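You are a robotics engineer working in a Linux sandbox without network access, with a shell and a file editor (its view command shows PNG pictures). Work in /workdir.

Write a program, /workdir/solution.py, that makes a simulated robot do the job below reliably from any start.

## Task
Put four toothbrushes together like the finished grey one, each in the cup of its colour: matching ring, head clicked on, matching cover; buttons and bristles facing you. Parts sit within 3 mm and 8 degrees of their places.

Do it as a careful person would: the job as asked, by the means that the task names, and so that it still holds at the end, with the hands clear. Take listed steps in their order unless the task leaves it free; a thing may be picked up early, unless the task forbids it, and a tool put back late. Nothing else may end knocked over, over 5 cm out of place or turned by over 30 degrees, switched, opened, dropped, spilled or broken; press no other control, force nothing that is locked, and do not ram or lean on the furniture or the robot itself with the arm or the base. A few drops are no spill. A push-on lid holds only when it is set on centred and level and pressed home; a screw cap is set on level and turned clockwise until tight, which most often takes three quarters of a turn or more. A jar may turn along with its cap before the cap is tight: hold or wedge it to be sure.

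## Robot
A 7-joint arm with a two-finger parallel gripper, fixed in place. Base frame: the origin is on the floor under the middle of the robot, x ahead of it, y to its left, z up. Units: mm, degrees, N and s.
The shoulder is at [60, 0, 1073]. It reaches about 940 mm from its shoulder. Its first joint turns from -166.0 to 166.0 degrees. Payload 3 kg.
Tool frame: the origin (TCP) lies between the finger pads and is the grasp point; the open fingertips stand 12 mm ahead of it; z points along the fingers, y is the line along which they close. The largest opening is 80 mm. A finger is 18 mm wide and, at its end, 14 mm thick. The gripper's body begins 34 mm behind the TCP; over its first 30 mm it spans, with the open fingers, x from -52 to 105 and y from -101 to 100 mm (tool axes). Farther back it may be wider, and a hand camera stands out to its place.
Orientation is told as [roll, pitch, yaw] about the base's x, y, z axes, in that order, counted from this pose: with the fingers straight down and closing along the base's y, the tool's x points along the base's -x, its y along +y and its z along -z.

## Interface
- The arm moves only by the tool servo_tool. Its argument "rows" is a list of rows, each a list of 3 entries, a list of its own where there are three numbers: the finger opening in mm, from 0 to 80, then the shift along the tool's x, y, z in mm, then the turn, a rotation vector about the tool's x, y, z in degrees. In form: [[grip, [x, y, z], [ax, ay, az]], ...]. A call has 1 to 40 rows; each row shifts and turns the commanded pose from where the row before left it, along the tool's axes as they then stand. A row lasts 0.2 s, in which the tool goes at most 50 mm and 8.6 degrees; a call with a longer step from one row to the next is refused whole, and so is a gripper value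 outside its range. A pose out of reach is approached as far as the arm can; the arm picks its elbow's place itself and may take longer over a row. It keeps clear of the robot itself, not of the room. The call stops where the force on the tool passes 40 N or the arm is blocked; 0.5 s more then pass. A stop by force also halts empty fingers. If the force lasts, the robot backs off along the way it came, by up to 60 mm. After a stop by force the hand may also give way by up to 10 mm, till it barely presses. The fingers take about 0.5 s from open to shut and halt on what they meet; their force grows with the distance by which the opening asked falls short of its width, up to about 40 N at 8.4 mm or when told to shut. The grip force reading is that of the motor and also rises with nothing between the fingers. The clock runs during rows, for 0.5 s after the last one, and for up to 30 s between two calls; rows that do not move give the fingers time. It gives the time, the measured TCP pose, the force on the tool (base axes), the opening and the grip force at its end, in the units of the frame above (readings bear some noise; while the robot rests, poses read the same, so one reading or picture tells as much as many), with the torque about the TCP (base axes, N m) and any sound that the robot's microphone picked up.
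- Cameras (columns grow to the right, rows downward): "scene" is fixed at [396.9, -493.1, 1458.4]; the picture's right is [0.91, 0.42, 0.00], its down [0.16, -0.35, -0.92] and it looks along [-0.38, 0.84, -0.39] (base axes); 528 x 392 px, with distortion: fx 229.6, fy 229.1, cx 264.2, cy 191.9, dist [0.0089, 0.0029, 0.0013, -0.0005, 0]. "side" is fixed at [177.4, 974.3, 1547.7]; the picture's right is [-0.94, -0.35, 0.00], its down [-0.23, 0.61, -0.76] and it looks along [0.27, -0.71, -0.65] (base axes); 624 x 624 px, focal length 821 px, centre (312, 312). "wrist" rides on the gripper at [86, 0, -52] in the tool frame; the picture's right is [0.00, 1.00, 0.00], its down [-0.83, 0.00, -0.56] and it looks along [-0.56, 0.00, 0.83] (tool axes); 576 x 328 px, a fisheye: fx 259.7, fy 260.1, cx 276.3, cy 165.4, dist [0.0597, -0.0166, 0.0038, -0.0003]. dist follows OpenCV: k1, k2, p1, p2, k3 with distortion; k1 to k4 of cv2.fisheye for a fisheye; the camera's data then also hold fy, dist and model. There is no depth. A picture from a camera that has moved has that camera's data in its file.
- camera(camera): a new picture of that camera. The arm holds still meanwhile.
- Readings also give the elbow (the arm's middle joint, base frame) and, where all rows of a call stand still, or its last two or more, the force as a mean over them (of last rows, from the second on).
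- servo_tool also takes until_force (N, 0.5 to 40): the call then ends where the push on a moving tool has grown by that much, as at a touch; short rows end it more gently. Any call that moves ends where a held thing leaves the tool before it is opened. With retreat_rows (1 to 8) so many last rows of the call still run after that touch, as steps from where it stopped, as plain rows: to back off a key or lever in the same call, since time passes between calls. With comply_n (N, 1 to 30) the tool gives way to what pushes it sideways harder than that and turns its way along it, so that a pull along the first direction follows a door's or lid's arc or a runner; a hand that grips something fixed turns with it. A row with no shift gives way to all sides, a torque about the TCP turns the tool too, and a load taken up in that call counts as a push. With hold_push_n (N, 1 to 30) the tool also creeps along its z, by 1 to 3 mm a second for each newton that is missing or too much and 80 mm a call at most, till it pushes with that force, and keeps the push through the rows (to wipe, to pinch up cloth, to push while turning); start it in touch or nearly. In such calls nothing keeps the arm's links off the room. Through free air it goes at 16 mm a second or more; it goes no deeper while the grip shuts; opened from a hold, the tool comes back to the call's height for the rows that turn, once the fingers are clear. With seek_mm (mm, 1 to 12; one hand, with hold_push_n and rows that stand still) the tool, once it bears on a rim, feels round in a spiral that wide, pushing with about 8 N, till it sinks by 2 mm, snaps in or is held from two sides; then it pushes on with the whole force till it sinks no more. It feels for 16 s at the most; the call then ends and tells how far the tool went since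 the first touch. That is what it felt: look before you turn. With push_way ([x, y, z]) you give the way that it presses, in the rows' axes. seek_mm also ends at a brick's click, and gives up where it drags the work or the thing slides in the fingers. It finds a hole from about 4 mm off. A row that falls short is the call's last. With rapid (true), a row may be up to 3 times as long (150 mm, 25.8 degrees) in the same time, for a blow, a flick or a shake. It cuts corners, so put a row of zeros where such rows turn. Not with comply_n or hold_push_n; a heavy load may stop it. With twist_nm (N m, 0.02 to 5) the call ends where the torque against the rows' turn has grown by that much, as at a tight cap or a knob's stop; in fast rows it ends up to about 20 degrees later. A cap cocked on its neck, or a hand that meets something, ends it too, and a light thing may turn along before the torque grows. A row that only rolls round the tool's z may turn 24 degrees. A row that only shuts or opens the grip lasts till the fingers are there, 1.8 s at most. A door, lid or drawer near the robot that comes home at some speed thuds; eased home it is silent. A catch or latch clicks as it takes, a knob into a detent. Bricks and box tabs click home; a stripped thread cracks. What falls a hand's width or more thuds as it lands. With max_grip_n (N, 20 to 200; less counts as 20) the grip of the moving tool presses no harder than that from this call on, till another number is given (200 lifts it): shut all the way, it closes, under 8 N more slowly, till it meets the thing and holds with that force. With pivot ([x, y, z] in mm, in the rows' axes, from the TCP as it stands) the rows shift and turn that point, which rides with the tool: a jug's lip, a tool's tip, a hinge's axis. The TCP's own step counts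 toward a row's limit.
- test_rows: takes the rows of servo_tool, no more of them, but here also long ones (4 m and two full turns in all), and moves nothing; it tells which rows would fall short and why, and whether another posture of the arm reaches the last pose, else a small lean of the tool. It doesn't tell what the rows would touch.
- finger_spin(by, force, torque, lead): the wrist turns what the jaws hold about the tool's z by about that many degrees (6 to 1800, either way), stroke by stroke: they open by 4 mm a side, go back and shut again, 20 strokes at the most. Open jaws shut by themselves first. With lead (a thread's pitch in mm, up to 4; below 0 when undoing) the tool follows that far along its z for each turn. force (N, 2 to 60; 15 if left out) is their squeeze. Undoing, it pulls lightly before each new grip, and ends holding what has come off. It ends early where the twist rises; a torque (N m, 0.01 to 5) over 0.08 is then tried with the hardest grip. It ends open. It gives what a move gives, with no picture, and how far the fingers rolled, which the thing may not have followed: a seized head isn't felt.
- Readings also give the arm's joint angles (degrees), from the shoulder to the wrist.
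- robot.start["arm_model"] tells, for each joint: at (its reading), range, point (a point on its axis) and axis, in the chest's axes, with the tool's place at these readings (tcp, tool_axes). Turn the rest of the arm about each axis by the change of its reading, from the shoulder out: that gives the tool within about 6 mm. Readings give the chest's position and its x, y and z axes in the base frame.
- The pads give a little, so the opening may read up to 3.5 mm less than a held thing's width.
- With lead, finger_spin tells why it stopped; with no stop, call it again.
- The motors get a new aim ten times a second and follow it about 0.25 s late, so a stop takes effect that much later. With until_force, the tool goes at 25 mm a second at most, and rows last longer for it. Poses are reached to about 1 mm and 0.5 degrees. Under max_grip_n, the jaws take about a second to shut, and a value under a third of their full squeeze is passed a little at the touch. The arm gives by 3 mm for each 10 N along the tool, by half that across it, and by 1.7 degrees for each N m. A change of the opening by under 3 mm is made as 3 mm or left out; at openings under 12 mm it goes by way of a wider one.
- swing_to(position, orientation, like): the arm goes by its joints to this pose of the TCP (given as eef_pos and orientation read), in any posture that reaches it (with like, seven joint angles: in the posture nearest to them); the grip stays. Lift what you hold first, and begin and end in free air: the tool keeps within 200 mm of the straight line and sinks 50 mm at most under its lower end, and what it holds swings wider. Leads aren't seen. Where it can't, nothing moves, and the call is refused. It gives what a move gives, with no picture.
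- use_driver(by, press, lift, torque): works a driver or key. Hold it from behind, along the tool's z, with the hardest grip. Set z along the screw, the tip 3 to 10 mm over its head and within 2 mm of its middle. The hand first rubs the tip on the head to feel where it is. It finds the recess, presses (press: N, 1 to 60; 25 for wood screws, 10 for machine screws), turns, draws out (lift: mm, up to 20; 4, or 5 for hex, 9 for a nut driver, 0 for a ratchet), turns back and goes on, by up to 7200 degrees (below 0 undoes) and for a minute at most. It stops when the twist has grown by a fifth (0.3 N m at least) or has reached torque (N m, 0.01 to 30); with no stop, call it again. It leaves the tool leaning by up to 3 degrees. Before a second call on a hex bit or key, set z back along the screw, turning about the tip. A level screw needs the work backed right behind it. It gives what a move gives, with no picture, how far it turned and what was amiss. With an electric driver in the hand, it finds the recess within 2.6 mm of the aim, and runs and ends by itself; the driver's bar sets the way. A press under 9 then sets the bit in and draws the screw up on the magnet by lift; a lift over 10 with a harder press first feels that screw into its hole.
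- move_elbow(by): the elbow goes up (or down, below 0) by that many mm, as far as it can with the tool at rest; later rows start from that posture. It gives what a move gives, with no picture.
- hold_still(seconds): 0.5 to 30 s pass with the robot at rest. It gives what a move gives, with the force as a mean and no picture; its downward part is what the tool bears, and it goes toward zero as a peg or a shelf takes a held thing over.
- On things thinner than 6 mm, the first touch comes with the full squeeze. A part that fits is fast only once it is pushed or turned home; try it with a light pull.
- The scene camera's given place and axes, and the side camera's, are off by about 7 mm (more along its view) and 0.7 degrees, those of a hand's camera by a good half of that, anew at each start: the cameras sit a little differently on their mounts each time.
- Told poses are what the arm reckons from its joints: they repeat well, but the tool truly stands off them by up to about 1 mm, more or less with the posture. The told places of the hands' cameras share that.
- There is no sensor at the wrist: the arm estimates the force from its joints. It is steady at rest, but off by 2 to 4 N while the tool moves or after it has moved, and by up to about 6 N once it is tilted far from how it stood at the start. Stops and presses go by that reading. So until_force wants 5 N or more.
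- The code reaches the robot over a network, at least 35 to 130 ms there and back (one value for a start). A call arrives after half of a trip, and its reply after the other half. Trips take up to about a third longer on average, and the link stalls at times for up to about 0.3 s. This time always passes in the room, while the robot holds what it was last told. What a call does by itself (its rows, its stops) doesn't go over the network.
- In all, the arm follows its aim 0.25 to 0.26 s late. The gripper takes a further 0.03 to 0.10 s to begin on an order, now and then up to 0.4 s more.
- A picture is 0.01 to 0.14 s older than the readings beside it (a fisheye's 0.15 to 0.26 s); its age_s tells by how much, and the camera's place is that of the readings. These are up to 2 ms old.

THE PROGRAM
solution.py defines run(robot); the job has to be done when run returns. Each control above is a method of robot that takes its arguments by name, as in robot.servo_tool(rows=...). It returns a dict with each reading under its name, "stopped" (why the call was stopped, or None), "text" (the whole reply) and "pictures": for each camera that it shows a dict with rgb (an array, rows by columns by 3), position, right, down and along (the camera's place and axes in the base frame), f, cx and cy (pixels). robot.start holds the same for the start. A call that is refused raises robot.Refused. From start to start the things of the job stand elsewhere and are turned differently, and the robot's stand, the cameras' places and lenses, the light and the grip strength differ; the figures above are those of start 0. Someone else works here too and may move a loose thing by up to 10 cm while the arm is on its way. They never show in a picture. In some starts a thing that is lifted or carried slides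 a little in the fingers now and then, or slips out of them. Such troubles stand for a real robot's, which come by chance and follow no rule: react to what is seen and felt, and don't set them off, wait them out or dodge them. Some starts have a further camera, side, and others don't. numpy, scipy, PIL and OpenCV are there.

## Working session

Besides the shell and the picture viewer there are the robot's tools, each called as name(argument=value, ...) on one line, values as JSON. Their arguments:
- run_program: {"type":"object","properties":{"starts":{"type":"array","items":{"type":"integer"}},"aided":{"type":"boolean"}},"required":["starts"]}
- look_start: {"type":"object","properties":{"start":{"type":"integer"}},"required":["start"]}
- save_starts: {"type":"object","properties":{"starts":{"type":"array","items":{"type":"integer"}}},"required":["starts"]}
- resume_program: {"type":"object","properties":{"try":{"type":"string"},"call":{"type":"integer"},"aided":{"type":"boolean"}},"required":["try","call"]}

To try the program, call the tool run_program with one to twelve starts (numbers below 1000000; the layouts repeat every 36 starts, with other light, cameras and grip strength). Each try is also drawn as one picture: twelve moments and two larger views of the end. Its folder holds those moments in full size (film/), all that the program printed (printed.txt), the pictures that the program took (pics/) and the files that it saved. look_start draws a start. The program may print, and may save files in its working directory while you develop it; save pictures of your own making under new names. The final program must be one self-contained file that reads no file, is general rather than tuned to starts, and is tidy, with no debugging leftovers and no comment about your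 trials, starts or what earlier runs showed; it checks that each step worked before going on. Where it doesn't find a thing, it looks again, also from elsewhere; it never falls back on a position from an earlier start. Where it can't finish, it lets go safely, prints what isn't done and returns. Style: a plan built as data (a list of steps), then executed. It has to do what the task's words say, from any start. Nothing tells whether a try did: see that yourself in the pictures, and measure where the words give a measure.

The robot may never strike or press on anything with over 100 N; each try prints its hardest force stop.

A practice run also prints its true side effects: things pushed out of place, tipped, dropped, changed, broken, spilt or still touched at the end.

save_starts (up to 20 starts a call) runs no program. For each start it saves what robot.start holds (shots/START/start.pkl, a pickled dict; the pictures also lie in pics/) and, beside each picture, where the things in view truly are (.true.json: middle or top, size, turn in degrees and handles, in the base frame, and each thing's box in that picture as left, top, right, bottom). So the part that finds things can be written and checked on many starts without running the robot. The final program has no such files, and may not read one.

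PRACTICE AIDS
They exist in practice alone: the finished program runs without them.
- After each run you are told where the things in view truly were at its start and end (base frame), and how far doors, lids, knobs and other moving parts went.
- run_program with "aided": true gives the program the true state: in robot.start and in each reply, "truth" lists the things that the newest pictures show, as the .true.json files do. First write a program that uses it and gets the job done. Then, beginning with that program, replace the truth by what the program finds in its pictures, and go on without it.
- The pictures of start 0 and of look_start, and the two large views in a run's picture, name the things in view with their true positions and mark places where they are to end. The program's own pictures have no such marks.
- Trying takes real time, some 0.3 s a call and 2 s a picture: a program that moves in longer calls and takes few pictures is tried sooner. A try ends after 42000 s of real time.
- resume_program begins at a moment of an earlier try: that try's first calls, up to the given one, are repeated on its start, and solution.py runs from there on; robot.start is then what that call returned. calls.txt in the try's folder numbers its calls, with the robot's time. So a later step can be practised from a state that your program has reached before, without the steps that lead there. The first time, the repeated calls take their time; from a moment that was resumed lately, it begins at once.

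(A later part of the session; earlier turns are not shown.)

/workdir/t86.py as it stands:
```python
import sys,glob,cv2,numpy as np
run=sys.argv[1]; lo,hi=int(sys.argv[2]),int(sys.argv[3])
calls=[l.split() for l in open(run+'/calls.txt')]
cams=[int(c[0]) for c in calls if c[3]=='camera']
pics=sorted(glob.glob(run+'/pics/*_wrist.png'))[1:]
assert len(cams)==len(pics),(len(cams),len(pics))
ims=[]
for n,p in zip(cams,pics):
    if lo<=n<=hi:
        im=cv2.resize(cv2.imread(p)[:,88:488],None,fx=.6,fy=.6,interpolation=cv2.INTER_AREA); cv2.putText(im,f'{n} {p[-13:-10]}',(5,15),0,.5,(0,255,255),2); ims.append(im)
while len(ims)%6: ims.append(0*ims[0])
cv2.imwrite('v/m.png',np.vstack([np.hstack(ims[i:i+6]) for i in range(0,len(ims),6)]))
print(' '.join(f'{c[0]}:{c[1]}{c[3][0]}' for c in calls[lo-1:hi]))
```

```bash
cd /workdir && sed -n 1,362p src/e_scene.py
```

```text
# ---------------------------------------------------------------- the scene

FOUND = .45  # the share of its outline by which a part counts as seen
BOARD_THICKNESS = 8
CUP_PITCH = 50
STANDS = {"handle": (18, 16), "head": (2, 12)}  # radius and height of the holders and pegs on the board

# The leans at which a part may be let go, and their costs: from a small one it rights itself.
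SET_DOWN = {"handle": ((0, 0), (90, 90)), "ring": ((0, 0), (35, 3), (48, 10), (90, 60)),
            "head": ((0, 0), (90, 90)), "cover": ((0, 0), (13, 3), (20, 12), (90, 60), (120, 63))}


def is_seen(part, views):
    if part.kind == "head":  # its outline is faint
        return credit(part, views) > (.25 if part.fallen else .17)
    return part.match > FOUND


def is_taken(place, parts, margin=2):
    """Whether one of the parts is at a place."""
    for part in parts:
        width, _, length = part.shape.size
        local = apply(inv(part.pose), place)
        if norm(local - np.clip(local[2], 0, length) * Z) < width / 2 + margin:
            return True
    return False


def is_next(part, stack):
    return KINDS.index(part.kind) == len(stack) and part.colour in (stack[0].colour, "white")


def row_frame(parts):
    """A frame in the middle of a row of parts, with y square to it and away from the robot."""
    feet = np.array([part.foot for part in parts])
    middle = np.append(feet[:, :2].mean(0), np.median(feet[:, 2]))
    across = np.cross(Z, np.linalg.svd(feet - middle)[2][0])
    return shift(middle) @ turn((bearing(across * np.sign(across @ (middle - SHOULDER))) - 90) * Z)


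def find_handles(views, spot):
    """One standing handle of each colour, all at one level."""
    points = spot + lattice(*[np.arange(-450, 451, 6)] * 2, np.arange(-200, 201, 8))
    handles = []
    for colour, share in zip(COLOURS, votes(views, points, COLOURS) ** 2):
        trials = [recognise("handle", colour, place, STANDING, views)
                  for place in peaks(share, points, (0, 12), 135)[:6]]
        if trials and best_of(trials).match > .35:
            handles.append(best_of(trials))
    return handles if len(handles) == 4 and np.ptp([handle.foot[2] for handle in handles]) < 25 else None


def find_cups(views, spot):
    """One cup of each colour, known by its rim and by standing in a row with the others."""
    points = spot + lattice(*[np.arange(-400, 401, 3)] * 2, np.arange(18, 55, 4))
    rims = [peaks(share, points, (13, 19), 4)[:6] for share in votes(views, points, COLOURS) ** 2]
    for row in itertools.product(*rims):
        cups = [Part("cup", colour, shift(rim - 24 * Z)) for colour, rim in zip(COLOURS, row)]
        along, across, _ = apply(inv(row_frame(cups)), np.array(row)).T
        pitches = np.diff(np.sort(along)) / CUP_PITCH
        if np.ptp(across) < 8 and pitches.sum() < 4.2 and abs(pitches - np.rint(pitches).clip(1)).max() < .15:
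            return cups
    return None


def agreement(views, points):
    """How well the fine detail of the views agrees at each point of a lattice: high on a surface."""
    total, energy, count = np.zeros((3,) + points.shape[:-1], np.float32)
    for view in views:
        level = np.log(view.rgb.mean(2, dtype=np.float32) + 10)
        detail = np.tanh((cv2.GaussianBlur(level, (0, 0), 1.2) - cv2.GaussianBlur(level, (0, 0), 3)) / .04)
        pixels = view.project(points)
        shown = view.shows(pixels)
        seen = shown * sample(detail, pixels)
        total += seen
        energy += seen ** 2
        count += shown
    shared, whole = (ndimage.uniform_filter(a, (7, 7, 1))
                     for a in (total ** 2 - energy, (energy + .05 * count) * (count - 1)))
    return shared / (whole + 4)


class Scene:
    """What the pictures have shown: the parts, and all that the hand has to keep clear of."""

    def __init__(self, arm):
        self.arm = arm
        self.camera = Camera(arm.robot.start["pictures"]["wrist"], arm.pose)
        self.stacks = {}  # for each colour: the cup, then what is fitted on it
        self.loose = []
        self.frame = None  # in the middle of the work, on the board's top, y away from the robot
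        self.half_width = self.board = None
        self.worktop = None  # points under which there is known to be worktop
        self.fixtures = []
        self.pegs = []  # where the heads stood
        self.first_sight = [], []  # the first views, and the parts as they stood in them
        self.sidesteps = itertools.cycle((0, -35, 35))
        self.blocked = []  # tool poses that the hand did not get down to

    # -- looking

    def look(self):
        picture = self.arm.robot.camera(camera="wrist")["pictures"]["wrist"]
        return View(picture, self.arm.opening, self.camera)

    def look_from(self, position, yaw):
        """A picture from high up, from as near to the position as the arm easily gets."""
        with suppress(Setback):
            self.arm.unwind()
            self.arm.keep_elbow_up()
            self.arm.move(within_reach(tool_pose(position, yaw)))
        return self.look()

    def survey(self):
        """Pictures of the work area from the front, above and behind; each time from other places."""
        rows = ((-230, 0, (-1, -.33, .33, 1)), (-80, 35, (1, .33, -.33, -1)),
                (40, 85, (-1.2, -.4, .4, 1)), (130, 160, (.5, -.4)))
        views, aside = [], next(self.sidesteps)
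        for depth, angle, stations in rows:
            for station in stations:
                yaw = bearing(self.frame[:3, 1]) + (angle if angle > 90 else angle * np.sign(station))
                lens = apply(self.frame, np.array([station * self.half_width + aside, depth, 290]))
                views.append(self.look_from(lens + 87 * heading(yaw), yaw))
        return views

    def find_work(self):
        """Look around for four colours side by side, then make out the handles and cups there."""
        position, yaw, _ = tool_terms(self.arm.pose)
        lookout = np.append(position[:2], max(position[2], SHOULDER[2] + 120))
        self.arm.move(tool_pose(lookout, yaw))
        views = []
        for turns in ((-45, 45), (0, -90), (90, 150)):
            glances = [self.look_from(lookout, bearing(lookout - SHOULDER) + angle) for angle in turns]
            self.camera.learn_cast(glances)
            mixed = np.min([[view.specks(colour) for view in glances] for colour in COLOURS], axis=0)
            k, row, column = np.unravel_index(mixed.argmax(), mixed.shape)
            ray = glances[k].ray(np.array([column, row]))
            spot = glances[k].pose[:3, 3] + ray * 330 / max(-ray[2], .4)
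            over, outward = np.append(spot[:2], lookout[2]), bearing(spot - SHOULDER)
            views += glances + [self.look_from(over - 150 * heading(outward + angle), outward + angle / 2)
                                for angle in (55, 0, -55)]
            self.camera.learn_cast(views[-3:])
            self.camera.learn_place(views)
            handles = find_handles(views, spot)
            cups = handles and find_cups(views, np.append(spot[:2], handles[0].foot[2]))
            if cups:
                return handles, cups
        raise Setback("no handles and cups are to be seen")

    # -- the first survey

    def explore(self):
        handles, cups = self.find_work()
        self.set_frame(handles, cups)
        views = self.survey()
        self.camera.learn_cast(views)
        self.camera.learn_place(views)
        fit(handles, views, LEVEL, (9, 7, 5, 3, 2, 2), calibrate=True)
        fit(cups, views, LEVEL, (9, 7, 5, 3, 2))
        self.set_frame(handles, cups)
        self.stacks = {cup.colour: [cup] for cup in cups}
        self.loose = list(handles)
        self.find_board(views)
        self.find_missing(views)
        if self.missing():
            views += self.survey()
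            self.find_missing(views)
        fit([part for part in self.loose if part.kind != "head"], views, LEVEL, (3, 2, 2), calibrate=True)
        fit(cups, views, LEVEL, (3, 2, 2))
        self.set_frame(handles, cups)
        for part in self.loose:
            if part.shape.marks:
                self.square_up(part, views)
                self.fixtures.append(part.foot + lathe(STANDS[part.kind]))
        self.pegs = [part.foot for part in self.loose if part.kind == "head"]
        self.find_rack(cups, views)
        self.find_clutter(row_frame(handles), views)
        self.worktop = np.vstack([self.board, *self.fixtures, *(part.foot for part in self.parts)])
        if not self.missing():
            self.first_sight = views, [replace(part) for part in self.parts]

    def set_frame(self, handles, cups):
        row = row_frame(handles)
        feet = apply(inv(row), np.array([part.foot for part in handles + cups]))
        self.frame = row @ shift((feet.min(0) + feet.max(0)) * (.5, .5, 0))
        self.half_width = np.ptp(feet[:, 0]) / 2

    def area(self, cell, heights, rim=150):
        width = self.half_width + rim
        return apply(self.frame, lattice(np.arange(-width, width, cell), np.arange(-250, 250, cell), heights))

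    def square_up(self, part, views):
        """Find which way a standing part faces; nearly square to the row counts as square."""
        face(part, views)
        if part.upright and norm(rotvec_of(inv(self.frame) @ part.pose)) < (15 if part.kind == "handle" else 25):
            part.pose = moved_to(self.frame, part.foot)

    def find_board(self, views):
        points = self.area(2, (0,))[:, :, 0]
        labels, count = ndimage.label(ndimage.binary_opening(votes(views, points, ["wood"])[0] > .4, iterations=3))
        if not count:
            raise Setback("the board is not seen")
        wood = points[labels == np.bincount(labels[labels > 0]).argmax()]
        corners = cv2.boxPoints(cv2.minAreaRect(wood[:, :2].astype(np.float32)))
        self.board = np.column_stack([corners, np.full(4, self.frame[2, 3])])

    def find_rack(self, cups, views):
        """Line the cups up, and add the rack and the finished brush, which fills its darkest free place."""
        rack = row_frame(cups)
        along = np.array([apply(inv(rack), cup.foot)[0] for cup in cups])
        places = np.rint((along - along[0]) / CUP_PITCH) * CUP_PITCH
        places -= places.mean()
        for cup, place in zip(cups, places):
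            cup.pose = rack @ shift(place * X)

        def brightness(place):
            axis = apply(rack, box((place,), (0,), range(20, 135, 5)))
            return np.median([sample(view.rgb, view.project(axis)) for view in nearest_views(views, axis[10], 8)])

        spare = [place + side * CUP_PITCH for place in places for side in (-1, 1)]
        model = min((place for place in spare if abs(places - place).min() > 1), key=brightness)
        ends = min(model, *places) - 30, max(model, *places) + 30
        self.fixtures.append(apply(rack, box(ends, (-40, 40), (0,))))
        pose = rack @ shift(model * X)
        for kind, shape in SHAPES.items():
            pose = pose @ shift(shape.seat)
            self.fixtures += Part(kind, "grey", pose).bodies
        nearest_first = sorted(zip(abs(places - model), COLOURS))
        self.stacks = {colour: self.stacks[colour] for _, colour in nearest_first}

    def find_clutter(self, row, views):
        """Whatever stands behind the row of handles counts as a fixture, but for the parts and
        the echoes of their edges."""
        halos = [part.centre + lathe((45, 28)) for part in self.loose]
        known = Terrain(self.frame[:3, 3] - BOARD_THICKNESS * Z, self.fixtures + halos, [])
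        points = self.area(2.5, np.arange(-14, 240, 6), rim=170)
        points = points[:, apply(inv(row), points[0, :, 0])[:, 1] > 50]
        share = agreement(views, points)
        crest = (share == ndimage.maximum_filter(share, (1, 1, 15))) & (points[..., 2] > self.frame[2, 3] + 12)
        surface = ndimage.binary_dilation(crest & (share > .48), np.ones((5, 5, 3)), 6, crest & (share > .31))
        for point in points[::2, ::2][surface[::2, ::2]]:
            if known.gaps(point[None])[-1] > 12:
                half = 2.5 + ((point[2] - self.frame[2, 3]) / 55) ** 2
                self.fixtures.append(point + box((-half, half), (-half, half), (4,)))

    # -- keeping track of the parts

    @property
    def parts(self):
        return self.loose + [part for stack in self.stacks.values() for part in stack]

    def terrain(self, parts=None, without=()):
        parts = self.parts if parts is None else parts
        bodies = [body for part in parts if part not in without for body in part.bodies]
        return Terrain(self.frame[:3, 3] - BOARD_THICKNESS * Z, [self.board] + self.fixtures + bodies, self.blocked)

    def moves(self, part, goals, stack=(), parts=None):
        """The grasps that take a part from where it is to one of the goals, on that stack."""
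        own = self.stack_of(part)
        ways = [pick for pick in picks(part, self.terrain(parts, own)) if pick.exact or not stack]
        return moves(ways, goals, self.terrain(parts, [*own, *stack]))

    def missing(self):
        """The kind and colour of each part whose place is not known."""
        wanted = Counter((kind, "white" if kind == "head" else colour)
                         for kind in ("handle", "cover", "ring", "head") for colour in COLOURS)
        return list((wanted - Counter((part.kind, part.colour) for part in self.parts)).elements())

    def free_places(self, kind, tint, views):
        """Where something of a tint and about a part's size shows that is not accounted for."""
        points, size = self.area(3, np.arange(-12, 45, 3)), SHAPES[kind].size
        places = peaks(votes(views, points, [tint])[0], points, (0, size[0] / 2), min(size))
        return [place for place in places
                if not self.is_explained(place, partial(votes, points=place[None], colours=[tint]))]

    def is_explained(self, place, share_in):
        """Whether a known part is at a place, or the tint showed there when all parts were elsewhere."""
        views, parts = self.first_sight
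        return is_taken(place, self.parts) or views and share_in(views) > .5 and not is_taken(place, parts, 12)

    def candidates(self, kind, colour, views):
        """Batches of fits of such a part: first as it would normally rest, then as if fallen."""
        views = self.unhidden(views, kind)
        places = self.free_places(kind, colour, views)
        if kind in RESTING:
            trials = []
            while places[len(trials):10] and not any(trial.match > .8 for trial in trials):
                trials.append(recognise(kind, colour, places[len(trials)], RESTING[kind], views))
            yield trials
            return
        middles = [np.append(place[:2], self.frame[2, 3] + SHAPES[kind].size[2] / 2)
                   for place in places if kind == "handle" or depth_inside(self.board, place) > 12]
        yield [recognise(kind, colour, middle, [moved_to(self.frame, 0 * X)], views) for middle in middles[:6]]
        if kind == "head":
            places = self.free_places(kind, "pale", views)
        yield [recognise_fallen(kind, colour, place, views) for place in places[:8]]

    def find_missing(self, views):
        """Search the views for each part whose place is not known."""
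        for kind, colour in self.missing():
            for batch in self.candidates(kind, colour, views):
                found = [part for part in batch
                         if is_seen(part, views) and not self.is_explained(part.centre, partial(fullness, part))]
                if found:
                    self.loose.append(max(found, key=partial(credit, views=views)))
                    self.refit(self.loose[-1], views)
                    break

    def unhidden(self, views, kind):
        handles = [part for part in self.parts if part.kind == "handle" and kind in RESTING]
        return [view.past(handles) for view in views]

    def refit(self, part, views):
        views = nearest_views(self.unhidden(views, part.kind), part.centre, 10)
        settle(part, views)
        if part.upright and not part.small:
            self.square_up(part, views)

    def review(self):
        """Survey again: follow what has shifted, and search for what is no longer in its place."""
        self.update(self.survey())

    def update(self, views):
        self.find_board(views)
        for part in self.loose:
            self.refit(part, views)
        print("   lost", [str(part) for part in self.loose if not is_seen(part, views)])  # dev
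        self.loose = [part for part in self.loose if is_seen(part, views)]
        self.find_missing(views)
        for stack, (kind, colour) in itertools.product(self.stacks.values(), self.missing()):
            part = Part(kind, colour, stack[-1].pose @ shift(SHAPES[kind].seat))
            if is_next(part, stack) and rate(part, nearest_views(views, part.centre, 8)) > FOUND / 2:
                stack.append(part)

    def is_behind_rack(self, part):
        places = [apply(inv(cup.pose), part.centre) for cup, *_ in self.stacks.values()]
        return (part.small or part.fallen) and any(place[1] > 0 and norm(place) < 150 for place in places)

    def stack_of(self, part):
        return next((stack for stack in self.stacks.values() if part in stack), [part])

    @staticmethod
    def track(stack, view):
        """Follow a brush's handle in a close view; gives the shift."""
        seen = replace(stack[1])
        fit([seen], [view], (.3, .3, .01, .01, .01, .01))
        offset = seen.foot - stack[1].foot
        print("   track", round(seen.match, 2), offset.round(1))  # dev
        if seen.match < FOUND / 2 or norm(offset) > 3:
            return 0 * offset
        for part in stack[1:]:
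            part.pose = shift(offset) @ part.pose
        return offset

    def lies_clear(self, part, terrain):
        """Whether a long part would lie wholly on the board and away from all else."""
        half, length = part.shape.size[0] / 2, part.shape.extras[0][:, 2].max()
        shadow = apply(part.pose, box((-half, half), (-half, half), np.linspace(0, length, 12)))
        shadow[:, 2] = self.frame[2, 3]
        return terrain.gaps(shadow)[-3] > -1 and all(depth_inside(self.board, point) > 0 for point in shadow)

    def resting_poses(self, part):
```

```bash
cd /workdir && python t86.py runs/057_start3081 130 215 >/dev/null; cat runs/057_start3081/pics/003_wrist.json; ls runs/057_start3081/film
```

```text
{"position": [98.0, 315.2, 1246.3], "right": [-0.4547, 0.8906, 0.0013], "down": [0.7371, 0.3754, 0.562], "along": [0.5, 0.2566, -0.8271], "f": 259.7, "cx": 276.3, "cy": 165.4, "fy": 260.1, "dist": [0.0597, -0.0166, 0.0038, -0.0003], "model": "fisheye", "age_s": 0.183}00_0s.png
01_40s.png
02_103s.png
03_152s.png
04_212s.png
05_299s.png
06_464s.png
07_642s.png
08_845s.png
09_988s.png
10_1158s.png
11_1290s.png
```

View /workdir/v/m.png

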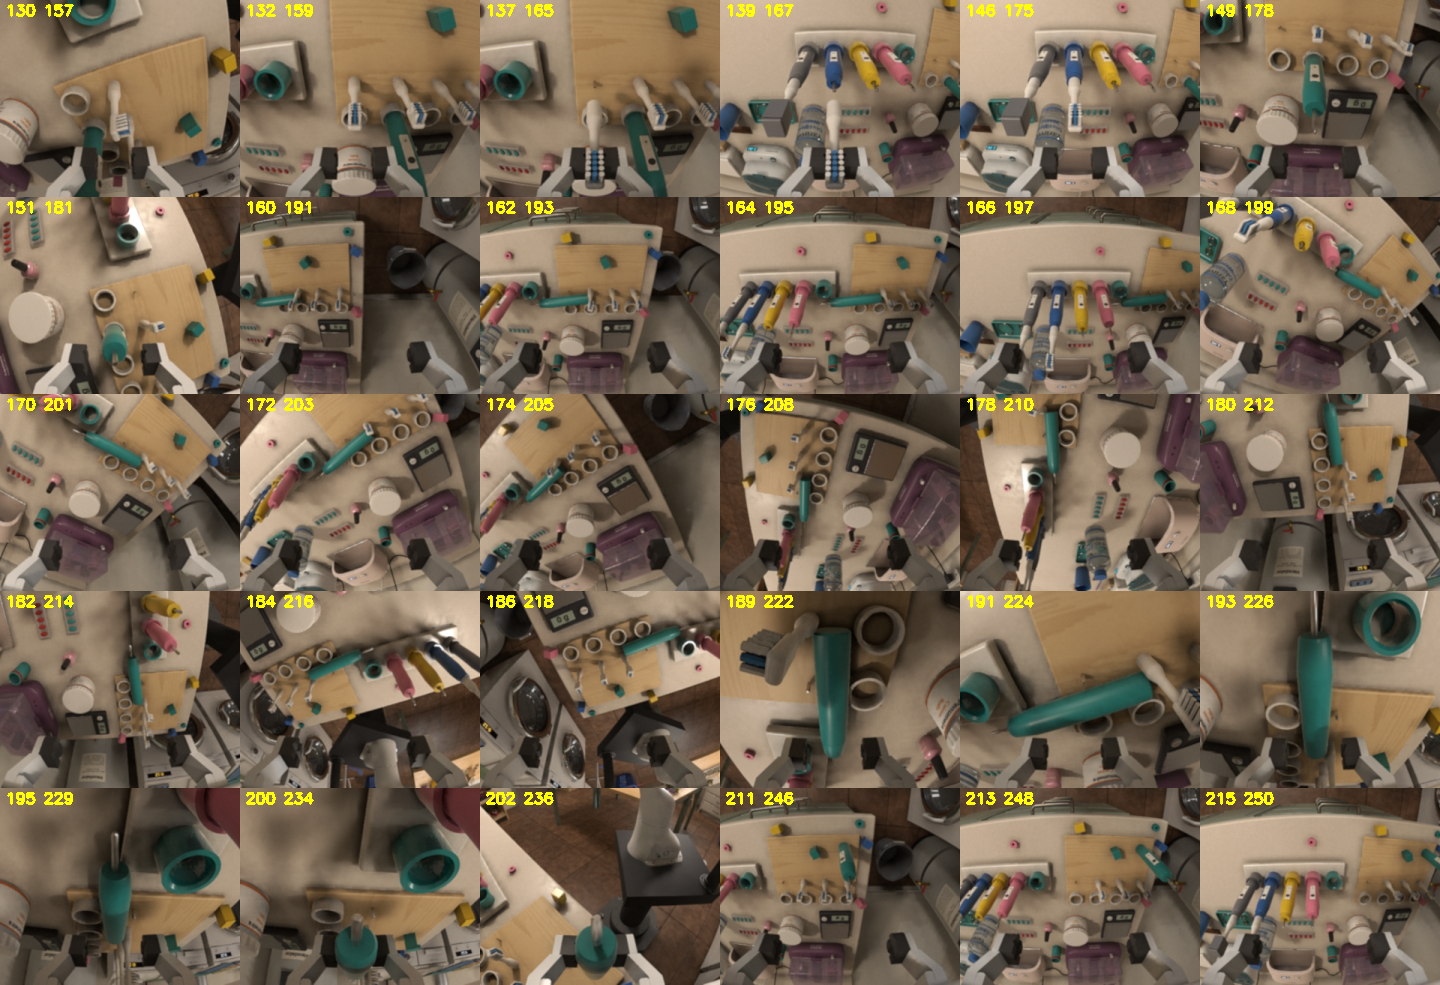

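```bash
cd /workdir && cat src/b_view.py
```

```text
# ---------------------------------------------------------------- pictures

def ramp(x, low, high):
    return np.clip((x - low) / (high - low), 0, 1)


# How much a pixel is of a tint, from a = log(red / green) and b = log(blue / green), both taken
# against the worktop.
TINTS = {
    "yellow": lambda a, b: ramp(-b, .3, .65) * ramp(a, .6, .4),
    "pink": lambda a, b: ramp(a + b / 2, .1, .3) * ramp(b + a / 3, -.05, .08),
    "teal": lambda a, b: ramp(-a, .12, .32) * ramp(b + a / 2, .12, 0),
    "blue": lambda a, b: ramp(b - a, .22, .45) * ramp(b + a / 2, 0, .1) * ramp(-a, 0, .1),
    "white": lambda a, b: ramp(np.hypot(a + .02, b - .03), .26, .1),
    "wood": lambda a, b: ramp(np.hypot(a - .13, (b + .28) * .6), .14, .06),
}


def chroma(rgb):
    level = np.log(rgb + np.float32(4))
    return level[..., ::2] - level[..., 1:2]


def sample(image, pixels):
    flat = pixels.reshape(len(pixels), -1, 2).astype(np.float32)
    values = cv2.remap(image, flat, None, cv2.INTER_LINEAR, borderMode=cv2.BORDER_REPLICATE)
    return values.reshape(pixels.shape[:-1] + image.shape[2:]).astype(np.float32)


def told_pose(picture):
    pose = shift(picture["position"])
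    axes = np.column_stack([picture[name] for name in ("right", "down", "along")])
    pose[:3, :3] = Rotation.from_matrix(axes).as_matrix()
    return pose


class Camera:
    """What is learnt about the wrist camera: its pose on the tool and its colour cast."""

    def __init__(self, picture, tool):
        self.told_mount = self.mount = inv(tool) @ told_pose(picture)
        self.cast = np.ones(3, np.float32)

    def learn_cast(self, views):
        pixels = np.concatenate([view.rgb[view.clear][::7] for view in views])
        bright = pixels[:, 2] >= np.percentile(pixels[:, 2], 70)
        self.cast = np.exp(np.insert(np.median(chroma(pixels[bright]), axis=0), 1, 0))

    def learn_place(self, views):
        """Shift the mount until the edges of the dark finger pads fall where they are seen."""
        view = views[-1]
        grey = np.median([v.rgb.mean(2) for v in views], axis=0).astype(np.float32)
        half = view.opening / 2
        edges = [((8.75, half + 2, 9.45), (8.75, half + 7, 9.45), Z),
                 ((-8.75, half + 2, -5.47), (-8.75, half + 6, -5.47), -Z),
                 ((8.75, half + 9.38, -3), (8.75, half + 9.38, 7), Y),
                 ((-8.75, half + .1, -4), (-8.75, half + .1, -2), -Y)]
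        sides = np.array([(1, 1, 1), (1, -1, 1)])
        points = np.concatenate([np.linspace(a, b, 6) * s for a, b, _ in edges for s in sides])
        outward = np.repeat([n * s for _, _, n in edges for s in sides], 6, axis=0)

        def misfit(offsets, width):
            at = points - np.reshape(offsets, (-1, 1, 3))
            inner, outer = (sample(grey, view.project(apply(view.tool, at + k * width * outward)))
                            for k in (-1, 1))
            return ((inner - outer) / (inner + outer + 40) ** .5).mean(1)

        offsets = box(*[np.arange(-12, 12.1, 1.0)] * 3)
        rough = offsets[misfit(offsets, 1.5).argmin()]
        simplex = rough + np.vstack([np.zeros(3), np.eye(3)]) * .5
        best = optimize.minimize(lambda offset: misfit(offset, .6)[0], rough, method="Nelder-Mead",
                                 options={"initial_simplex": simplex, "xatol": .02})
        self.mount = shift(best.x) @ self.mount


class View:
    """One picture of the wrist camera, with its fisheye geometry."""

    def __init__(self, picture, opening, camera):
        self.rgb = np.ascontiguousarray(picture["rgb"], np.uint8)
        self.tool = told_pose(picture) @ inv(camera.told_mount)
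        self.opening, self.camera = opening, camera
        self.focal = np.array([picture["f"], picture["fy"]])
        self.middle = np.array([picture["cx"], picture["cy"]])
        self.lens = np.append(np.asarray(picture["dist"])[3::-1], 1)
        self.inside, self.clear = self._masks()
        self._tints = {}

    @property
    def pose(self):
        return self.tool @ self.camera.mount

    def tint(self, colour):
        if colour not in self._tints:
            self._tints[colour] = self._paleness() if colour == "pale" else self._hue(colour)
        return self._tints[colour]

    def _hue(self, colour):
        return TINTS[colour](*cv2.split(cv2.GaussianBlur(chroma(self.rgb / self.camera.cast), (0, 0), .7)))

    def specks(self, colour):
        """How thickly small things of a colour lie around each pixel."""
        small = cv2.morphologyEx(cv2.GaussianBlur(self.tint(colour), (0, 0), 2), cv2.MORPH_TOPHAT, np.ones((21, 21)))
        return cv2.GaussianBlur(small ** 2 * self.clear, (0, 0), 16)

    def _paleness(self):
        """Pale is what is white, and brighter or cooler than what lies around it."""
        level = np.log(self.rgb + np.float32(4))
        pale = cv2.GaussianBlur(2 * level[..., 2] - level[..., 0], (0, 0), .7)
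        around = cv2.medianBlur(np.clip(pale * 40, 0, 255).astype(np.uint8), 81) / np.float32(40)
        return self.tint("white") * np.clip((pale - around) / .3, 0, 1.5)

    def project(self, points):
        pose = self.pose
        local = (points - pose[:3, 3]) @ pose[:3, :3]
        radius = np.hypot(local[..., 0], local[..., 1]) + 1e-9
        angle = np.arctan2(radius, local[..., 2])
        scale = angle * np.polyval(self.lens, np.minimum(angle, 1.5) ** 2) / radius
        return local[..., :2] * scale[..., None] * self.focal + self.middle

    def ray(self, pixel):
        flat = (pixel - self.middle) / self.focal
        angle = norm(flat)
        for _ in range(6):
            angle = norm(flat) / np.polyval(self.lens, angle ** 2)
        return self.pose[:3, :3] @ np.append(unit(flat) * np.sin(angle), np.cos(angle))

    def _masks(self):
        """The pixels inside the lens circle, and those of them that the hand does not cover."""
        mask = np.zeros(self.rgb.shape[:2], np.uint8)
        cv2.circle(mask, self.middle.astype(int), int(1.1 * self.focal[0]), 1, -1)
        mask = np.pad(mask[5:-26, 5:-5], ((5, 26), (5, 5)))
        inside = mask > 0
        half = self.opening / 2
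        finger = np.vstack([box((-13, 13), (half - 4, half + 16), (13,)),
                            box((-15, 15), (half - 4, half + 32), (-20, -45))])
        for side in (1, -1):
            pixels = self.project(apply(self.tool, finger * (1, side, 1)))
            cv2.fillConvexPoly(mask, cv2.convexHull(pixels.astype(np.int32)), 0)
        return inside, mask > 0

    def past(self, parts):
        """This view without the pixels that those parts may hide."""
        view, mask = copy(self), self.clear.astype(np.uint8)
        for part in parts:
            if self.shows(self.project(part.centre), held=True):
                cv2.fillPoly(mask, [self.outline(part.bodies[0])[1].astype(np.int32)], 0)
        view.clear = mask > 0
        return view

    def shows(self, pixels, held=False):
        mask = self.inside if held else self.clear
        columns, rows = (np.clip(pixels[..., k], 0, mask.shape[1 - k] - 1).astype(int) for k in (0, 1))
        return mask[rows, columns]

    def outline(self, body):
        """Points along the outline of a convex body, their pixels and their outward normals."""
        rays = body - self.pose[:3, 3]
        ahead = unit(rays.mean(0))
        across = unit(np.cross(ahead, self.pose[:3, 1]))
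        flat = rays @ np.column_stack([across, np.cross(ahead, across)]) / (rays @ ahead)[:, None]
        hull = cv2.convexHull((flat * 1000).astype(np.float32), returnPoints=False)[:, 0]
        loop = body[np.append(hull, hull[0])]
        lengths = np.append(0, np.cumsum(norm(np.diff(self.project(loop), axis=0), axis=1)))
        stations = np.linspace(.3, lengths[-1], int(np.clip(lengths[-1] / 2, 12, 120)), endpoint=False)
        points, onward = (np.column_stack([np.interp(stations + step, lengths, c) for c in loop.T])
                          for step in (0, .05))
        pixels = self.project(points)
        normals = unit(self.project(onward) - pixels)[:, ::-1] * (1, -1)
        return points, pixels, normals * np.sign(((pixels - pixels.mean(0)) * normals).sum())

    def slopes(self, points, normals):
        """The pixels that each point moves along its normal for a mm along x, y and z."""
        moved = self.project(points + .01 * np.eye(3)[:, None]) - self.project(points)
        return (moved * normals).sum(2).T * 100

    def edges(self, pixels, normals, colour, reach):
        """How far along each normal the colour ends, in pixels, and whether it clearly does."""
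        steps = np.arange(-reach - 4, reach + 4.1, .5)
        across = pixels[:, None] + steps[:, None] * normals[:, None]
        strips = sample(self.rgb, across)
        kernel = np.sign(np.arange(6, -7, -1)) / 6
        drop = ndimage.correlate1d(sample(self.tint(colour), across), kernel, axis=1)[:, 8:-8]
        at = (drop - .01 * abs(steps[8:-8])).argmax(1) + 8
        for _ in range(2):
            window = strips[np.arange(len(at))[:, None], at[:, None] + np.arange(-5, 6)]
            window = window - window[:, -2:].mean(1, keepdims=True)
            step = window[:, :2].mean(1, keepdims=True)
            filled = np.clip((window * step).sum(2) / ((step ** 2).sum(2) + 1e-6), -.2, 1.2)
            offsets = steps[at] + (filled[:, 1:-1].sum(1) - 4.5) / 2
            at = np.clip(np.rint((offsets - steps[0]) * 2).astype(int), 5, len(steps) - 6)
        return offsets, drop.max(1) > .45


# ---------------------------------------------------------------- fitting and finding

# How far a pose may be off: three shifts and three turns.
LOOSE = (20, 20, 20, 30, 30, 30)
LEVEL = (20, 20, 20, .02, .02, 30)
SIDEWAYS = (20, 20, .02, .02, .02, .02)
WIDE = (8, 6, 4, 3, 2, 2)  # how many pixels away edges are looked for, round by round


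def facing(part, mark, view):
    """How squarely a mark faces the camera."""
    return unit(apply(inv(part.pose), view.pose[:3, 3]) - mark.corners.mean(0)) @ mark.normal


def outline_errors(part, view, reach, held=False):
    """The outline points found in a view, their errors in pixels, the pixels that each one moves
    for a mm of shift, and how many points were looked for."""
    if not view.shows(view.project(part.centre), held=True):
        return np.zeros((0, 3)), np.zeros(0), np.zeros((0, 3)), 0
    bodies = [(part.tint, piece) for piece in part.shape.pieces]
    if part.tint == "pale":
        bodies.append((part.tint, NECK))
    if part.tint == "white":  # too faint against the worktop to go by alone
        bodies += [mark[:2] for mark in part.shape.marks if facing(part, mark, view) > .3]
    results = []
    for colour, body in bodies:
        points, pixels, normals = view.outline(apply(part.pose, body))
        results.append((points, pixels, normals, *view.edges(pixels, normals, colour, reach)))
    points, pixels, normals, errors, found = (np.concatenate(column) for column in zip(*results))
    wanted = view.shows(pixels, held) & (part.fallen | ((points - part.foot) @ part.axis > part.shape.hidden))
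    found &= wanted
    return points[found], errors[found], view.slopes(points, normals)[found], wanted.sum()


def motion_slopes(points, slopes, frame):
    """Pixels per mm and per degree of a motion of the points along and about a frame's axes."""
    turns = np.radians(np.cross(points - frame[:3, 3], slopes))
    return np.hstack([slopes @ frame[:3, :3], turns @ frame[:3, :3]])


def motion(step):
    return shift(step[:3]) @ turn(step[3:6])


def rate(part, views, held=False):
    """The share of a part's outline that is where its pose says, in the better half of the views."""
    shares = []
    for view in views:
        _, errors, slopes, wanted = outline_errors(part, view, 2, held)
        if wanted > 8:
            shares.append((abs(errors) < .6 + .4 * norm(slopes, axis=1)).sum() / wanted)
    return np.mean(sorted(shares)[len(shares) // 3:]) if shares else 0.0


def fit(parts, views, freedom, reaches=(6, 4, 3, 2, 2), axes=np.eye(4), held=False, calibrate=False):
    """Move the parts, and with `calibrate` the camera's mount, until the outlines match the views.

    `freedom` is counted along `axes`. A seventh unknown of each part takes up the blur of its edge.
    """
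    mount_freedom = (.3, .3, .02, 1, 1, 1) if calibrate else (1e-4,) * 6
    stiffness = np.concatenate([np.tile([*freedom, .1], len(parts)), mount_freedom]) ** -2.0
    total = np.zeros(len(stiffness))
    for reach in reaches:
        matrix, pull = np.diag(stiffness), -stiffness * total
        frames = [moved_to(axes, part.centre) for part in parts]
        for (k, part), view in itertools.product(enumerate(parts), views):
            points, errors, slopes, wanted = outline_errors(part, view, reach, held)
            if len(errors) <= .15 * wanted:
                continue
            errors = errors - total[7 * k + 6]
            rows = np.column_stack([motion_slopes(points, slopes, frames[k]), np.ones(len(errors)),
                                    -motion_slopes(points, slopes, view.tool)])
            weighted = rows.T / (1 + (errors / (reach ** 2 / 8)) ** 2)
            index = np.r_[7 * k:7 * k + 7, -6:0]
            matrix[np.ix_(index, index)] += weighted @ rows
            pull[index] += weighted @ errors
        step = np.linalg.solve(matrix, pull)
        total += step
        for k, part in enumerate(parts):
            change = frames[k] @ motion(step[7 * k:]) @ inv(frames[k])
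            part.pose = change @ part.pose
            if part.kind != "cover":  # a round outline tells nothing of the spin
                part.pose = part.turned(-(rotvec_of(change) @ part.axis) * part.axis)
        if calibrate:
            views[0].camera.mount = motion(step[-6:]) @ views[0].camera.mount
    for part in parts:
        part.match = rate(part, views, held)


def nearest_views(views, point, count):
    showing = [view for view in views if view.shows(view.project(point))]
    return sorted(showing, key=lambda view: norm(view.pose[:3, 3] - point))[:count]


def votes(views, points, colours):
    """For each colour, the share of the views in which each point has it."""
    tints = np.zeros((len(colours),) + points.shape[:-1], np.float32)
    count = np.zeros(points.shape[:-1], np.float32)
    for view in views:
        pixels = view.project(points)
        shown = view.shows(pixels)
        count += shown
        for k, colour in enumerate(colours):
            tints[k] += shown * sample(view.tint(colour), pixels)
    return tints / np.maximum(count, np.clip(len(views), 1, 3))


def fullness(part, views):
    """How much of its tint shows along a part's axis, in its emptier half."""
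    halves = lattice((0,), (0,), np.linspace(3, part.shape.size[2] - 5, 20)).reshape(2, -1, 3)
    return min(1, *votes(nearest_views(views, part.centre, 10), apply(part.pose, halves), [part.tint])[0].mean(1))


def peaks(share, points, radii, height):
    """The places where votes between two radii, over some height, stand out; the plainest first."""
    cell, layer = norm(points[1, 0, 0] - points[0, 0, 0]), norm(points[0, 0, 1] - points[0, 0, 0])
    distance = norm(lattice(*[np.arange(-12, 13)] * 2), axis=-1) * cell
    lump, around = ((low <= distance) & (distance <= high) for low, high in (radii, radii[1] + np.array([4, 13])))
    contrast = cv2.filter2D(share, -1, lump / lump.sum() - around / around.sum())
    contrast = ndimage.uniform_filter1d(contrast, int(height / layer) | 1, mode="constant")
    window = [int(18 / cell) | 1] * 2 + [int((height + 20) / layer) | 1]
    best = (contrast == ndimage.maximum_filter(contrast, window)) & (contrast > .12)
    return points[best][np.argsort(-contrast[best])]


# The attitudes in which each kind of part may rest, from which fits are started.
STANDING = [np.eye(4)]
RESTING = {
    "ring": STANDING + [turn(a * Z) @ turn(90 * X) for a in range(0, 180, 45)]
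    + [turn(a * Z) @ turn(40 * X) for a in range(0, 360, 90)],
    "cover": [turn(a * Z) @ turn(side) for side in (0 * X, 90 * X, 90 * Y) for a in range(0, 180, 45)],
}


def best_of(trials):
    return max(trials, key=lambda trial: trial.match)


def recognise(kind, colour, place, attitudes, views):
    """The best fit of such a part with its centre near a place."""
    views, rough = nearest_views(views, place, 8), SIDEWAYS if kind == "head" else LEVEL
    middle = shift(-Z * SHAPES[kind].size[2] / 2)
    trials = [Part(kind, colour, shift(place) @ attitude @ middle) for attitude in attitudes]
    fit(trials, views, rough, (7, 5, 3))
    trials = sorted(trials, key=lambda trial: -trial.match)[:4]
    fit(trials, views, LOOSE if trials[0].small else rough, (4, 3, 3, 2, 2))
    return best_of(trials)


def recognise_fallen(kind, colour, place, views):
    """The best fit of a long part that lies or leans through a place."""
    views = nearest_views(views, place, 8)
    width, _, length = SHAPES[kind].size
    along = np.linspace(4, length - 4, 12)
    probes = np.vstack([box((0, -width / 2 - 5, width / 2 + 5), (0,), along), box((0,), (0,), (-8, length + 8))])
    poses = np.array([turn(angle * Z) @ turn(tilt * X)
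                      for angle in range(0, 360, 5) for tilt in (12, 24, 36, 48, 60, 72, 81, 88)])
    poses = np.vstack([shift(place) @ poses @ shift(-height * Z) for height in along])
    points = probes @ poses[:, :3, :3].transpose(0, 2, 1) + poses[:, None, :3, 3]
    part = Part(kind, colour, poses[-1])
    scores = votes(views, points, [part.tint])[0] ** 2 @ np.repeat((1, -.5, -1), (12, 24, 2))
    part.pose = poses[scores.argmax()]
    settle(part, views)
    return part


def levelled(part):
    """A copy of a part, tipped onto the face that it is nearest to resting on."""
    faces = np.vstack([part.pose[:3, :3].T, -part.pose[:3, :3].T])
    if part.kind != "cover":
        faces = np.array([part.axis, -part.axis, unit(Z - part.axis * part.axis[2])])
    return replace(part, pose=part.turned(tilt_between(faces[faces[:, 2].argmax()], Z)))


def settle(part, views):
    """Fit a resting part anew, from about where it was."""
    best = fit_resting(part, views) if part.small or not part.fallen else part
    if part.small and best.match < .75:
        afresh = recognise(part.kind, part.colour, best.centre, RESTING[part.kind], views)
        best = best_of([best, fit_resting(afresh, views)])
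    if not (part.small or best.upright):
        best = fit_tipped(best, views)
    part.pose, part.match = best.pose, best.match
    if (part.kind == "ring" and part.axis @ (Z + leftward(part.foot) / 5) < 0  # its ends are alike
            or part.kind == "cover" and hollowness(part, 1, views) > hollowness(part, 0, views)):
        part.pose = part.turned(180 * part.pose[:3, 0])


def fit_resting(part, views):
    """A part is taken to be on one of its faces unless a lean fits clearly better."""
    leaning = replace(part)
    fit([leaning], views, LOOSE, WIDE)
    trials = [levelled(part), levelled(leaning), replace(leaning, pose=leaning.turned(tilt_between(leaning.axis, Z)))]
    lean = norm(rotvec_of(inv(leaning.pose) @ trials[1].pose))
    if part.kind == "head" and part.upright:
        del trials[1:]
        fit(trials, views, SIDEWAYS, WIDE)
    else:
        fit(trials, views, LEVEL, WIDE)
    best = best_of(trials)
    return leaning if lean > (15 if part.kind == "ring" else 6) and leaning.match > best.match + .08 else best


def fit_tipped(part, views):
    """A long part that leans or lies: try it shifted lengthwise and end for end."""
    poses = [part.pose]
    if part.fallen:
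        poses.append(part.turned(180 * unit(np.cross(part.axis, Z))))
        poses = [pose @ turn((bearing(pose[2]) + 90) * Z) for pose in poses]
    trials = [replace(part, pose=pose @ shift(along * Z)) for pose in poses for along in (0, -9, 9)]
    fit(trials, views, LOOSE, WIDE)
    return max(trials, key=partial(credit, views=views))


def credit(part, views):
    """How believable a fit is. A long part is full of its tint, and a lying head is streaky at its top."""
    views = nearest_views(views, part.centre, 10)
    if part.tint != "pale" or not views:
        return part.match * (part.small or fullness(part, views))
    ends = lathe(*((5.5, low + z) for low in (4, 64) for z in range(0, 17, 2))).reshape(2, 9, -1, 3)
    levels = np.log([sample(view.rgb, view.project(apply(part.pose, ends)))[..., 0] + 10 for view in views])
    foot, top = np.median(abs(np.diff(levels, 2, axis=2)).mean((2, 3)), axis=0) + 1e-3
    return part.match * fullness(part, views) * min(top / foot, 2) / 2


def hollowness(cover, end, views):
    """How much darker than its rim a cover's foot (0) or top (1) gets inside. A closed end is evenly
    lit, and one that is not seen counts as in between."""
    patch = box(np.linspace(-7.6, 7.6, 13), np.linspace(-9.2, 9.2, 15), (end * 28.8,))
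    rim = (abs(patch[:, :2]) == patch[-1, :2]).any(1)
    levels = [np.log(sample(view.rgb, view.project(apply(cover.pose, patch))).mean(1) + 6)
              for view in nearest_views(views, cover.centre, 10)
              if unit(view.pose[:3, 3] - cover.centre) @ cover.axis * (2 * end - 1) > .3]
    return np.median([np.percentile(level[rim], 40) - np.percentile(level[~rim], 5) for level in levels] or [.35])


def mark_contrast(part, mark, view):
    """How much a mark stands out from what is on either side of it."""
    inner = box(*np.linspace(mark.corners[0], mark.corners[-1], 5)[1:-1].T) * (1.5, 1, 1)
    pixels = view.project(apply(part.pose, np.array([inner, inner + mark.aside, inner - mark.aside])))
    # White takes on the colour of the light, so it goes by the lack of the part's own colour.
    tint = -view.tint(part.colour) if mark.tint == "white" else view.tint(mark.tint)
    on, *beside = sample(tint, pixels).mean(1)
    return (on - max(beside)) * view.shows(pixels[0]).all()


def face(part, views):
    """Spin a handle or a head to where its marks are seen, if they are."""
    trials = [replace(part, pose=part.pose @ turn(spin * Z)) for spin in range(0, 360, 6)]
    for trial in trials:
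        trial.match = sum(ramp(facing(trial, mark, view), .2, .7) * mark_contrast(trial, mark, view)
                          for mark in part.shape.marks for view in views)
    part.faced = best_of(trials).match > .35
    if part.faced:
        part.pose = best_of(trials).pose


def spin_error(handle, view):
    """By how many degrees the button panel is further round than the handle's pose says."""
    mark, spin = handle.shape.marks[0], 0.0
    for reach in (8, 4, 2):
        points, pixels, normals = view.outline(apply(handle.pose @ turn(spin * Z), mark.corners))
        errors, found = view.edges(pixels, -normals, handle.colour, reach)
        slopes = motion_slopes(points, view.slopes(points, -normals), handle.pose)[:, 5]
        sides = [found & (side * slopes > .5 * abs(slopes).max()) for side in (1, -1)]
        if min(side.sum() for side in sides) > 4:
            spin += np.mean([np.median(errors[side] / slopes[side]) for side in sides])
    return spin
```

```bash
cd /workdir && cat > t91.py <<'E'
import sys,glob,cv2,numpy as np
run=sys.argv[1]; want=[]
for a in sys.argv[2:]:
    a=[int(x) for x in a.split('-')]; want+=range(a[0],a[-1]+1)
calls=[l.split() for l in open(run+'/calls.txt')]
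cams=[int(c[0]) for c in calls if c[3]=='camera']
pics=sorted(glob.glob(run+'/pics/*_wrist.png'),key=lambda p:int(p.split('/')[-1].split('_')[0]))[1:]
ims=[]
for n,p in zip(cams,pics):
    if n in want:
        im=cv2.resize(cv2.imread(p)[:,88:488],None,fx=.8,fy=.8,interpolation=cv2.INTER_AREA); cv2.putText(im,f'{n}',(5,15),0,.5,(0,255,255),2); ims.append(im)
while len(ims)%4: ims.append(0*ims[0])
cv2.imwrite('v/m.png',np.vstack([np.hstack(ims[i:i+4]) for i in range(0,len(ims),4)]))
E
python t91.py runs/057_start3081 276-281 312-319 467-482; awk '$3=="s" && $4=="test_rows"{printf "%s ", $1}' runs/057_start3081/calls.txt; echo; awk '$3=="s" && $4=="test_rows"{printf "%s ", $1}' runs/057_start3086/calls.txt
```

```text
41 58 75 92 109 128 147 187 238 255 274 310 344 366 385 406 425 446 465 507 558 593 610 661 
40 57 74 91 108 150 201 228 247 266 283 332 351 370 398 415 473 495 541 562 678 714 750 760 770 806 840 861 882 901 937 956 1066 
```

View /workdir/v/m.png

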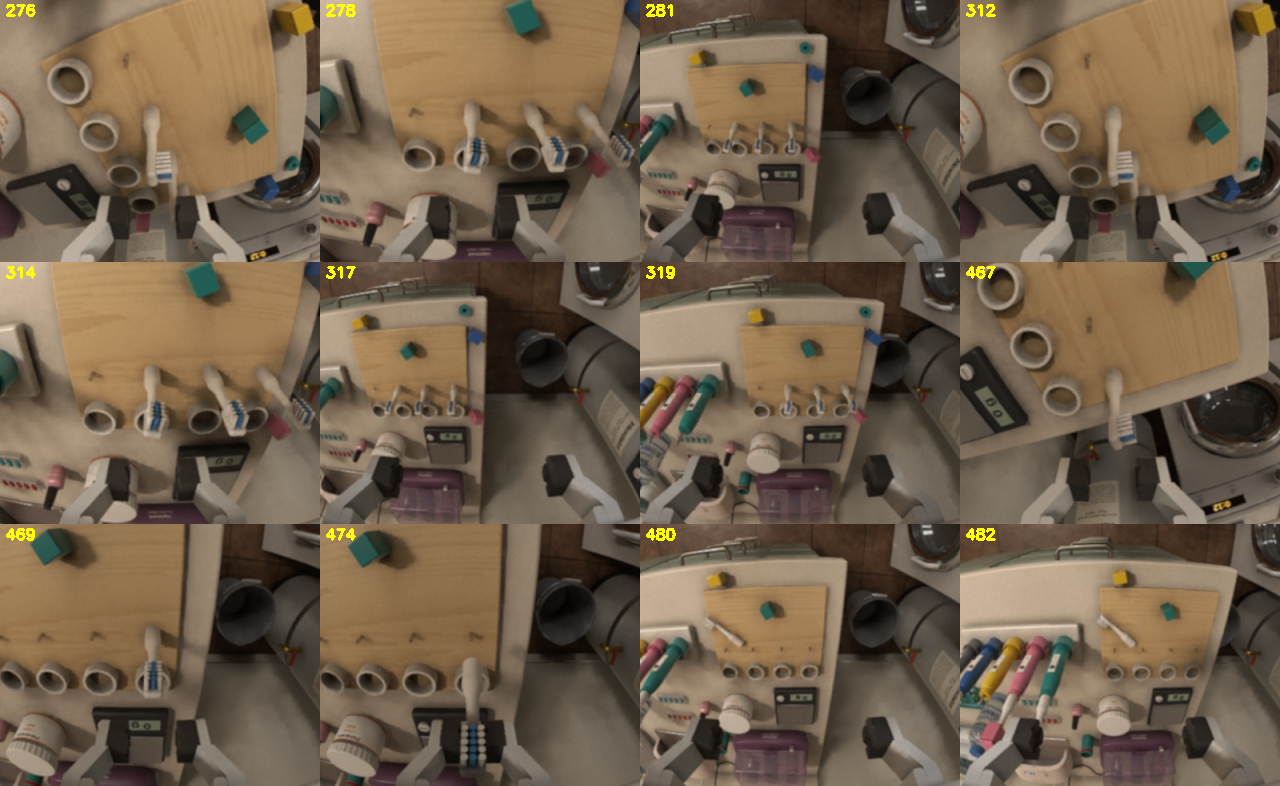

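save_starts(starts=[3081,3086])

```text
shots/3081: start.pkl, pics/000_scene.true.json, pics/000_wrist.true.json, pics/000_side.true.json
shots/3086: start.pkl, pics/000_scene.true.json, pics/000_wrist.true.json, pics/000_side.true.json
```

```bash
cd /workdir && python t91.py runs/057_start3081 509-537 545 555 && cat src/a_base.py | sed -n 1,200p
```

```text
"""Assemble four toothbrushes in the cups of their colours.

The wrist camera surveys the worktop and part models are fitted to the outlines in its pictures.
A plan (a list of steps) is built from that and then executed. Every step looks at its part again,
picks a grasp that clears the surroundings, and is checked by touch and by sight.
Units are mm, degrees and N; poses are 4 x 4 matrices in the base frame.
"""
import itertools
from collections import Counter, namedtuple
from contextlib import suppress
from copy import copy
from dataclasses import dataclass, replace
from functools import partial

import cv2
import numpy as np
from numpy.linalg import inv, norm
from scipy import ndimage, optimize
from scipy.spatial.transform import Rotation

# ---------------------------------------------------------------- geometry

X, Y, Z = np.eye(3)


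def unit(v):
    return v / (norm(v, axis=-1, keepdims=True) + 1e-12)


def shift(v):
    pose = np.eye(4)
    pose[:3, 3] = v
    return pose


def turn(rotvec):
    pose = np.eye(4)
    pose[:3, :3] = cv2.Rodrigues(np.radians(rotvec, dtype=float))[0]
    return pose


def turn_about(point, rotvec):
    return shift(point) @ turn(rotvec) @ shift(-point)


def rotvec_of(pose):
    return Rotation.from_matrix(pose[:3, :3]).as_rotvec(degrees=True)


def tilt_between(a, b):
    """The shortest rotation vector that takes direction a to direction b."""
    axis = np.cross(a, b)
    return unit(axis) * np.degrees(np.arctan2(norm(axis), a @ b))


def moved_to(pose, position):
    return shift(position - pose[:3, 3]) @ pose


def apply(pose, points):
    return points @ pose[:3, :3].T + pose[:3, 3]


def bearing(v):
    return np.degrees(np.arctan2(v[1], v[0]))


def heading(angle):
    return turn(angle * Z)[:3, 0]


def wrap(angle):
    return (angle + 180) % 360 - 180


def depth_inside(points, point):
    """How far a point is inside the hull of the points, seen from above."""
    return cv2.pointPolygonTest(cv2.convexHull(points[:, :2].astype(np.float32)), point[:2].tolist(), True)


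def lattice(*axes):
    return np.stack(np.meshgrid(*axes, indexing="ij"), -1).astype(float)


def box(xs, ys, zs):
    return lattice(xs, ys, zs).reshape(-1, 3)


def lathe(*profile):
    """Points of a round body, from (radius, height) pairs."""
    angles = np.linspace(0, 2 * np.pi, 36, endpoint=False)
    return np.array([(r * np.cos(a), r * np.sin(a), z) for r, z in profile for a in angles])


# ---------------------------------------------------------------- parts

COLOURS = ("yellow", "pink", "teal", "blue")

# A part's frame has its origin under its foot, z along its axis and its front towards -y.
#   pieces: its convex bodies, whose outline shows above the height `hidden` while it stands
#   extras: further bodies that only take up room
#   marks:  flat patches of another tint, with the way that they face and a step to beside them
#   seat:   where its foot belongs on the part below it, and `entry`: how far it slides on
Shape = namedtuple("Shape", "size pieces hidden extras marks seat entry", defaults=(-1, [], [], (0, 0, 0), 0))
Mark = namedtuple("Mark", "tint corners normal aside")
SHAPES = {
    "cup": Shape((38, 38, 26), [lathe((17.5, 0), (19.2, 26))], hidden=16),
    "handle": Shape((27, 27, 135), [lathe((13.5, 0), (13.5, 105), (12.9, 115), (12, 122), (11, 131), (9.7, 135))],
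                    hidden=36, extras=[lathe((4, 135), (4, 166))],
                    marks=[Mark("white", box((-6, 6), (-14.2, -12.3), (53, 103)), -Y, 38 * Z)],
                    entry=27),
    "ring": Shape((19, 19, 9), [lathe((9.5, 0), (9.5, 9))], seat=(0, 0, 135), entry=31),
    "head": Shape((14, 14, 84), [lathe((7, 0), (7, 24), (4, 36))],
                  extras=[box((-6.3, 6.3), (-12, 3), (60, 84))],
                  marks=[Mark("blue", box((-1.8, 1.8), (-12, -11.5), (63.5, 81.3)), -Y, 5.3 * X),
                         Mark("blue", box((-1.8, 1.8), (-12, -3.2), (80.5, 81.3)), Z, 5.3 * X)],
                  seat=(0, 0, 9), entry=22),
    "cover": Shape((17.5, 20.8, 28.8), [box((-8.75, 8.75), (-10.4, 10.4), (0, 28.8))],
                   seat=(0, -5, 57.6), entry=27),
}
KINDS = tuple(SHAPES)  # from the bottom up
NECK = lathe((3.5, 38), (3.5, 58))  # of a head; it shows well only when that lies


@dataclass(eq=False)
class Part:
    kind: str
    colour: str
    pose: np.ndarray
    match: float = 0.0  # the share of its outline that the last fit found
    faced: bool = False  # whether its front has been seen

    def __str__(self):
        return f"{self.colour} {self.kind}"

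    @property
    def shape(self):
        return SHAPES[self.kind]

    @property
    def foot(self):
        return self.pose[:3, 3]

    @property
    def axis(self):
        return self.pose[:3, 2]

    @property
    def centre(self):
        return self.foot + self.axis * self.shape.size[2] / 2

    @property
    def upright(self):
        return self.axis[2] > .995

    @property
    def fallen(self):
        return self.axis[2] < .8

    @property
    def small(self):
        return self.kind in ("ring", "cover")

    @property
    def tint(self):
        return "pale" if self.colour == "white" and self.fallen else self.colour

    @property
    def bodies(self):
        return [apply(self.pose, body) for body in self.shape.pieces + self.shape.extras]

    def turned(self, rotvec):
        """Its pose after a turn about its centre."""
        return turn_about(self.centre, rotvec) @ self.pose

    def seat_on(self, below):
        return below.pose @ shift(self.shape.seat)
```

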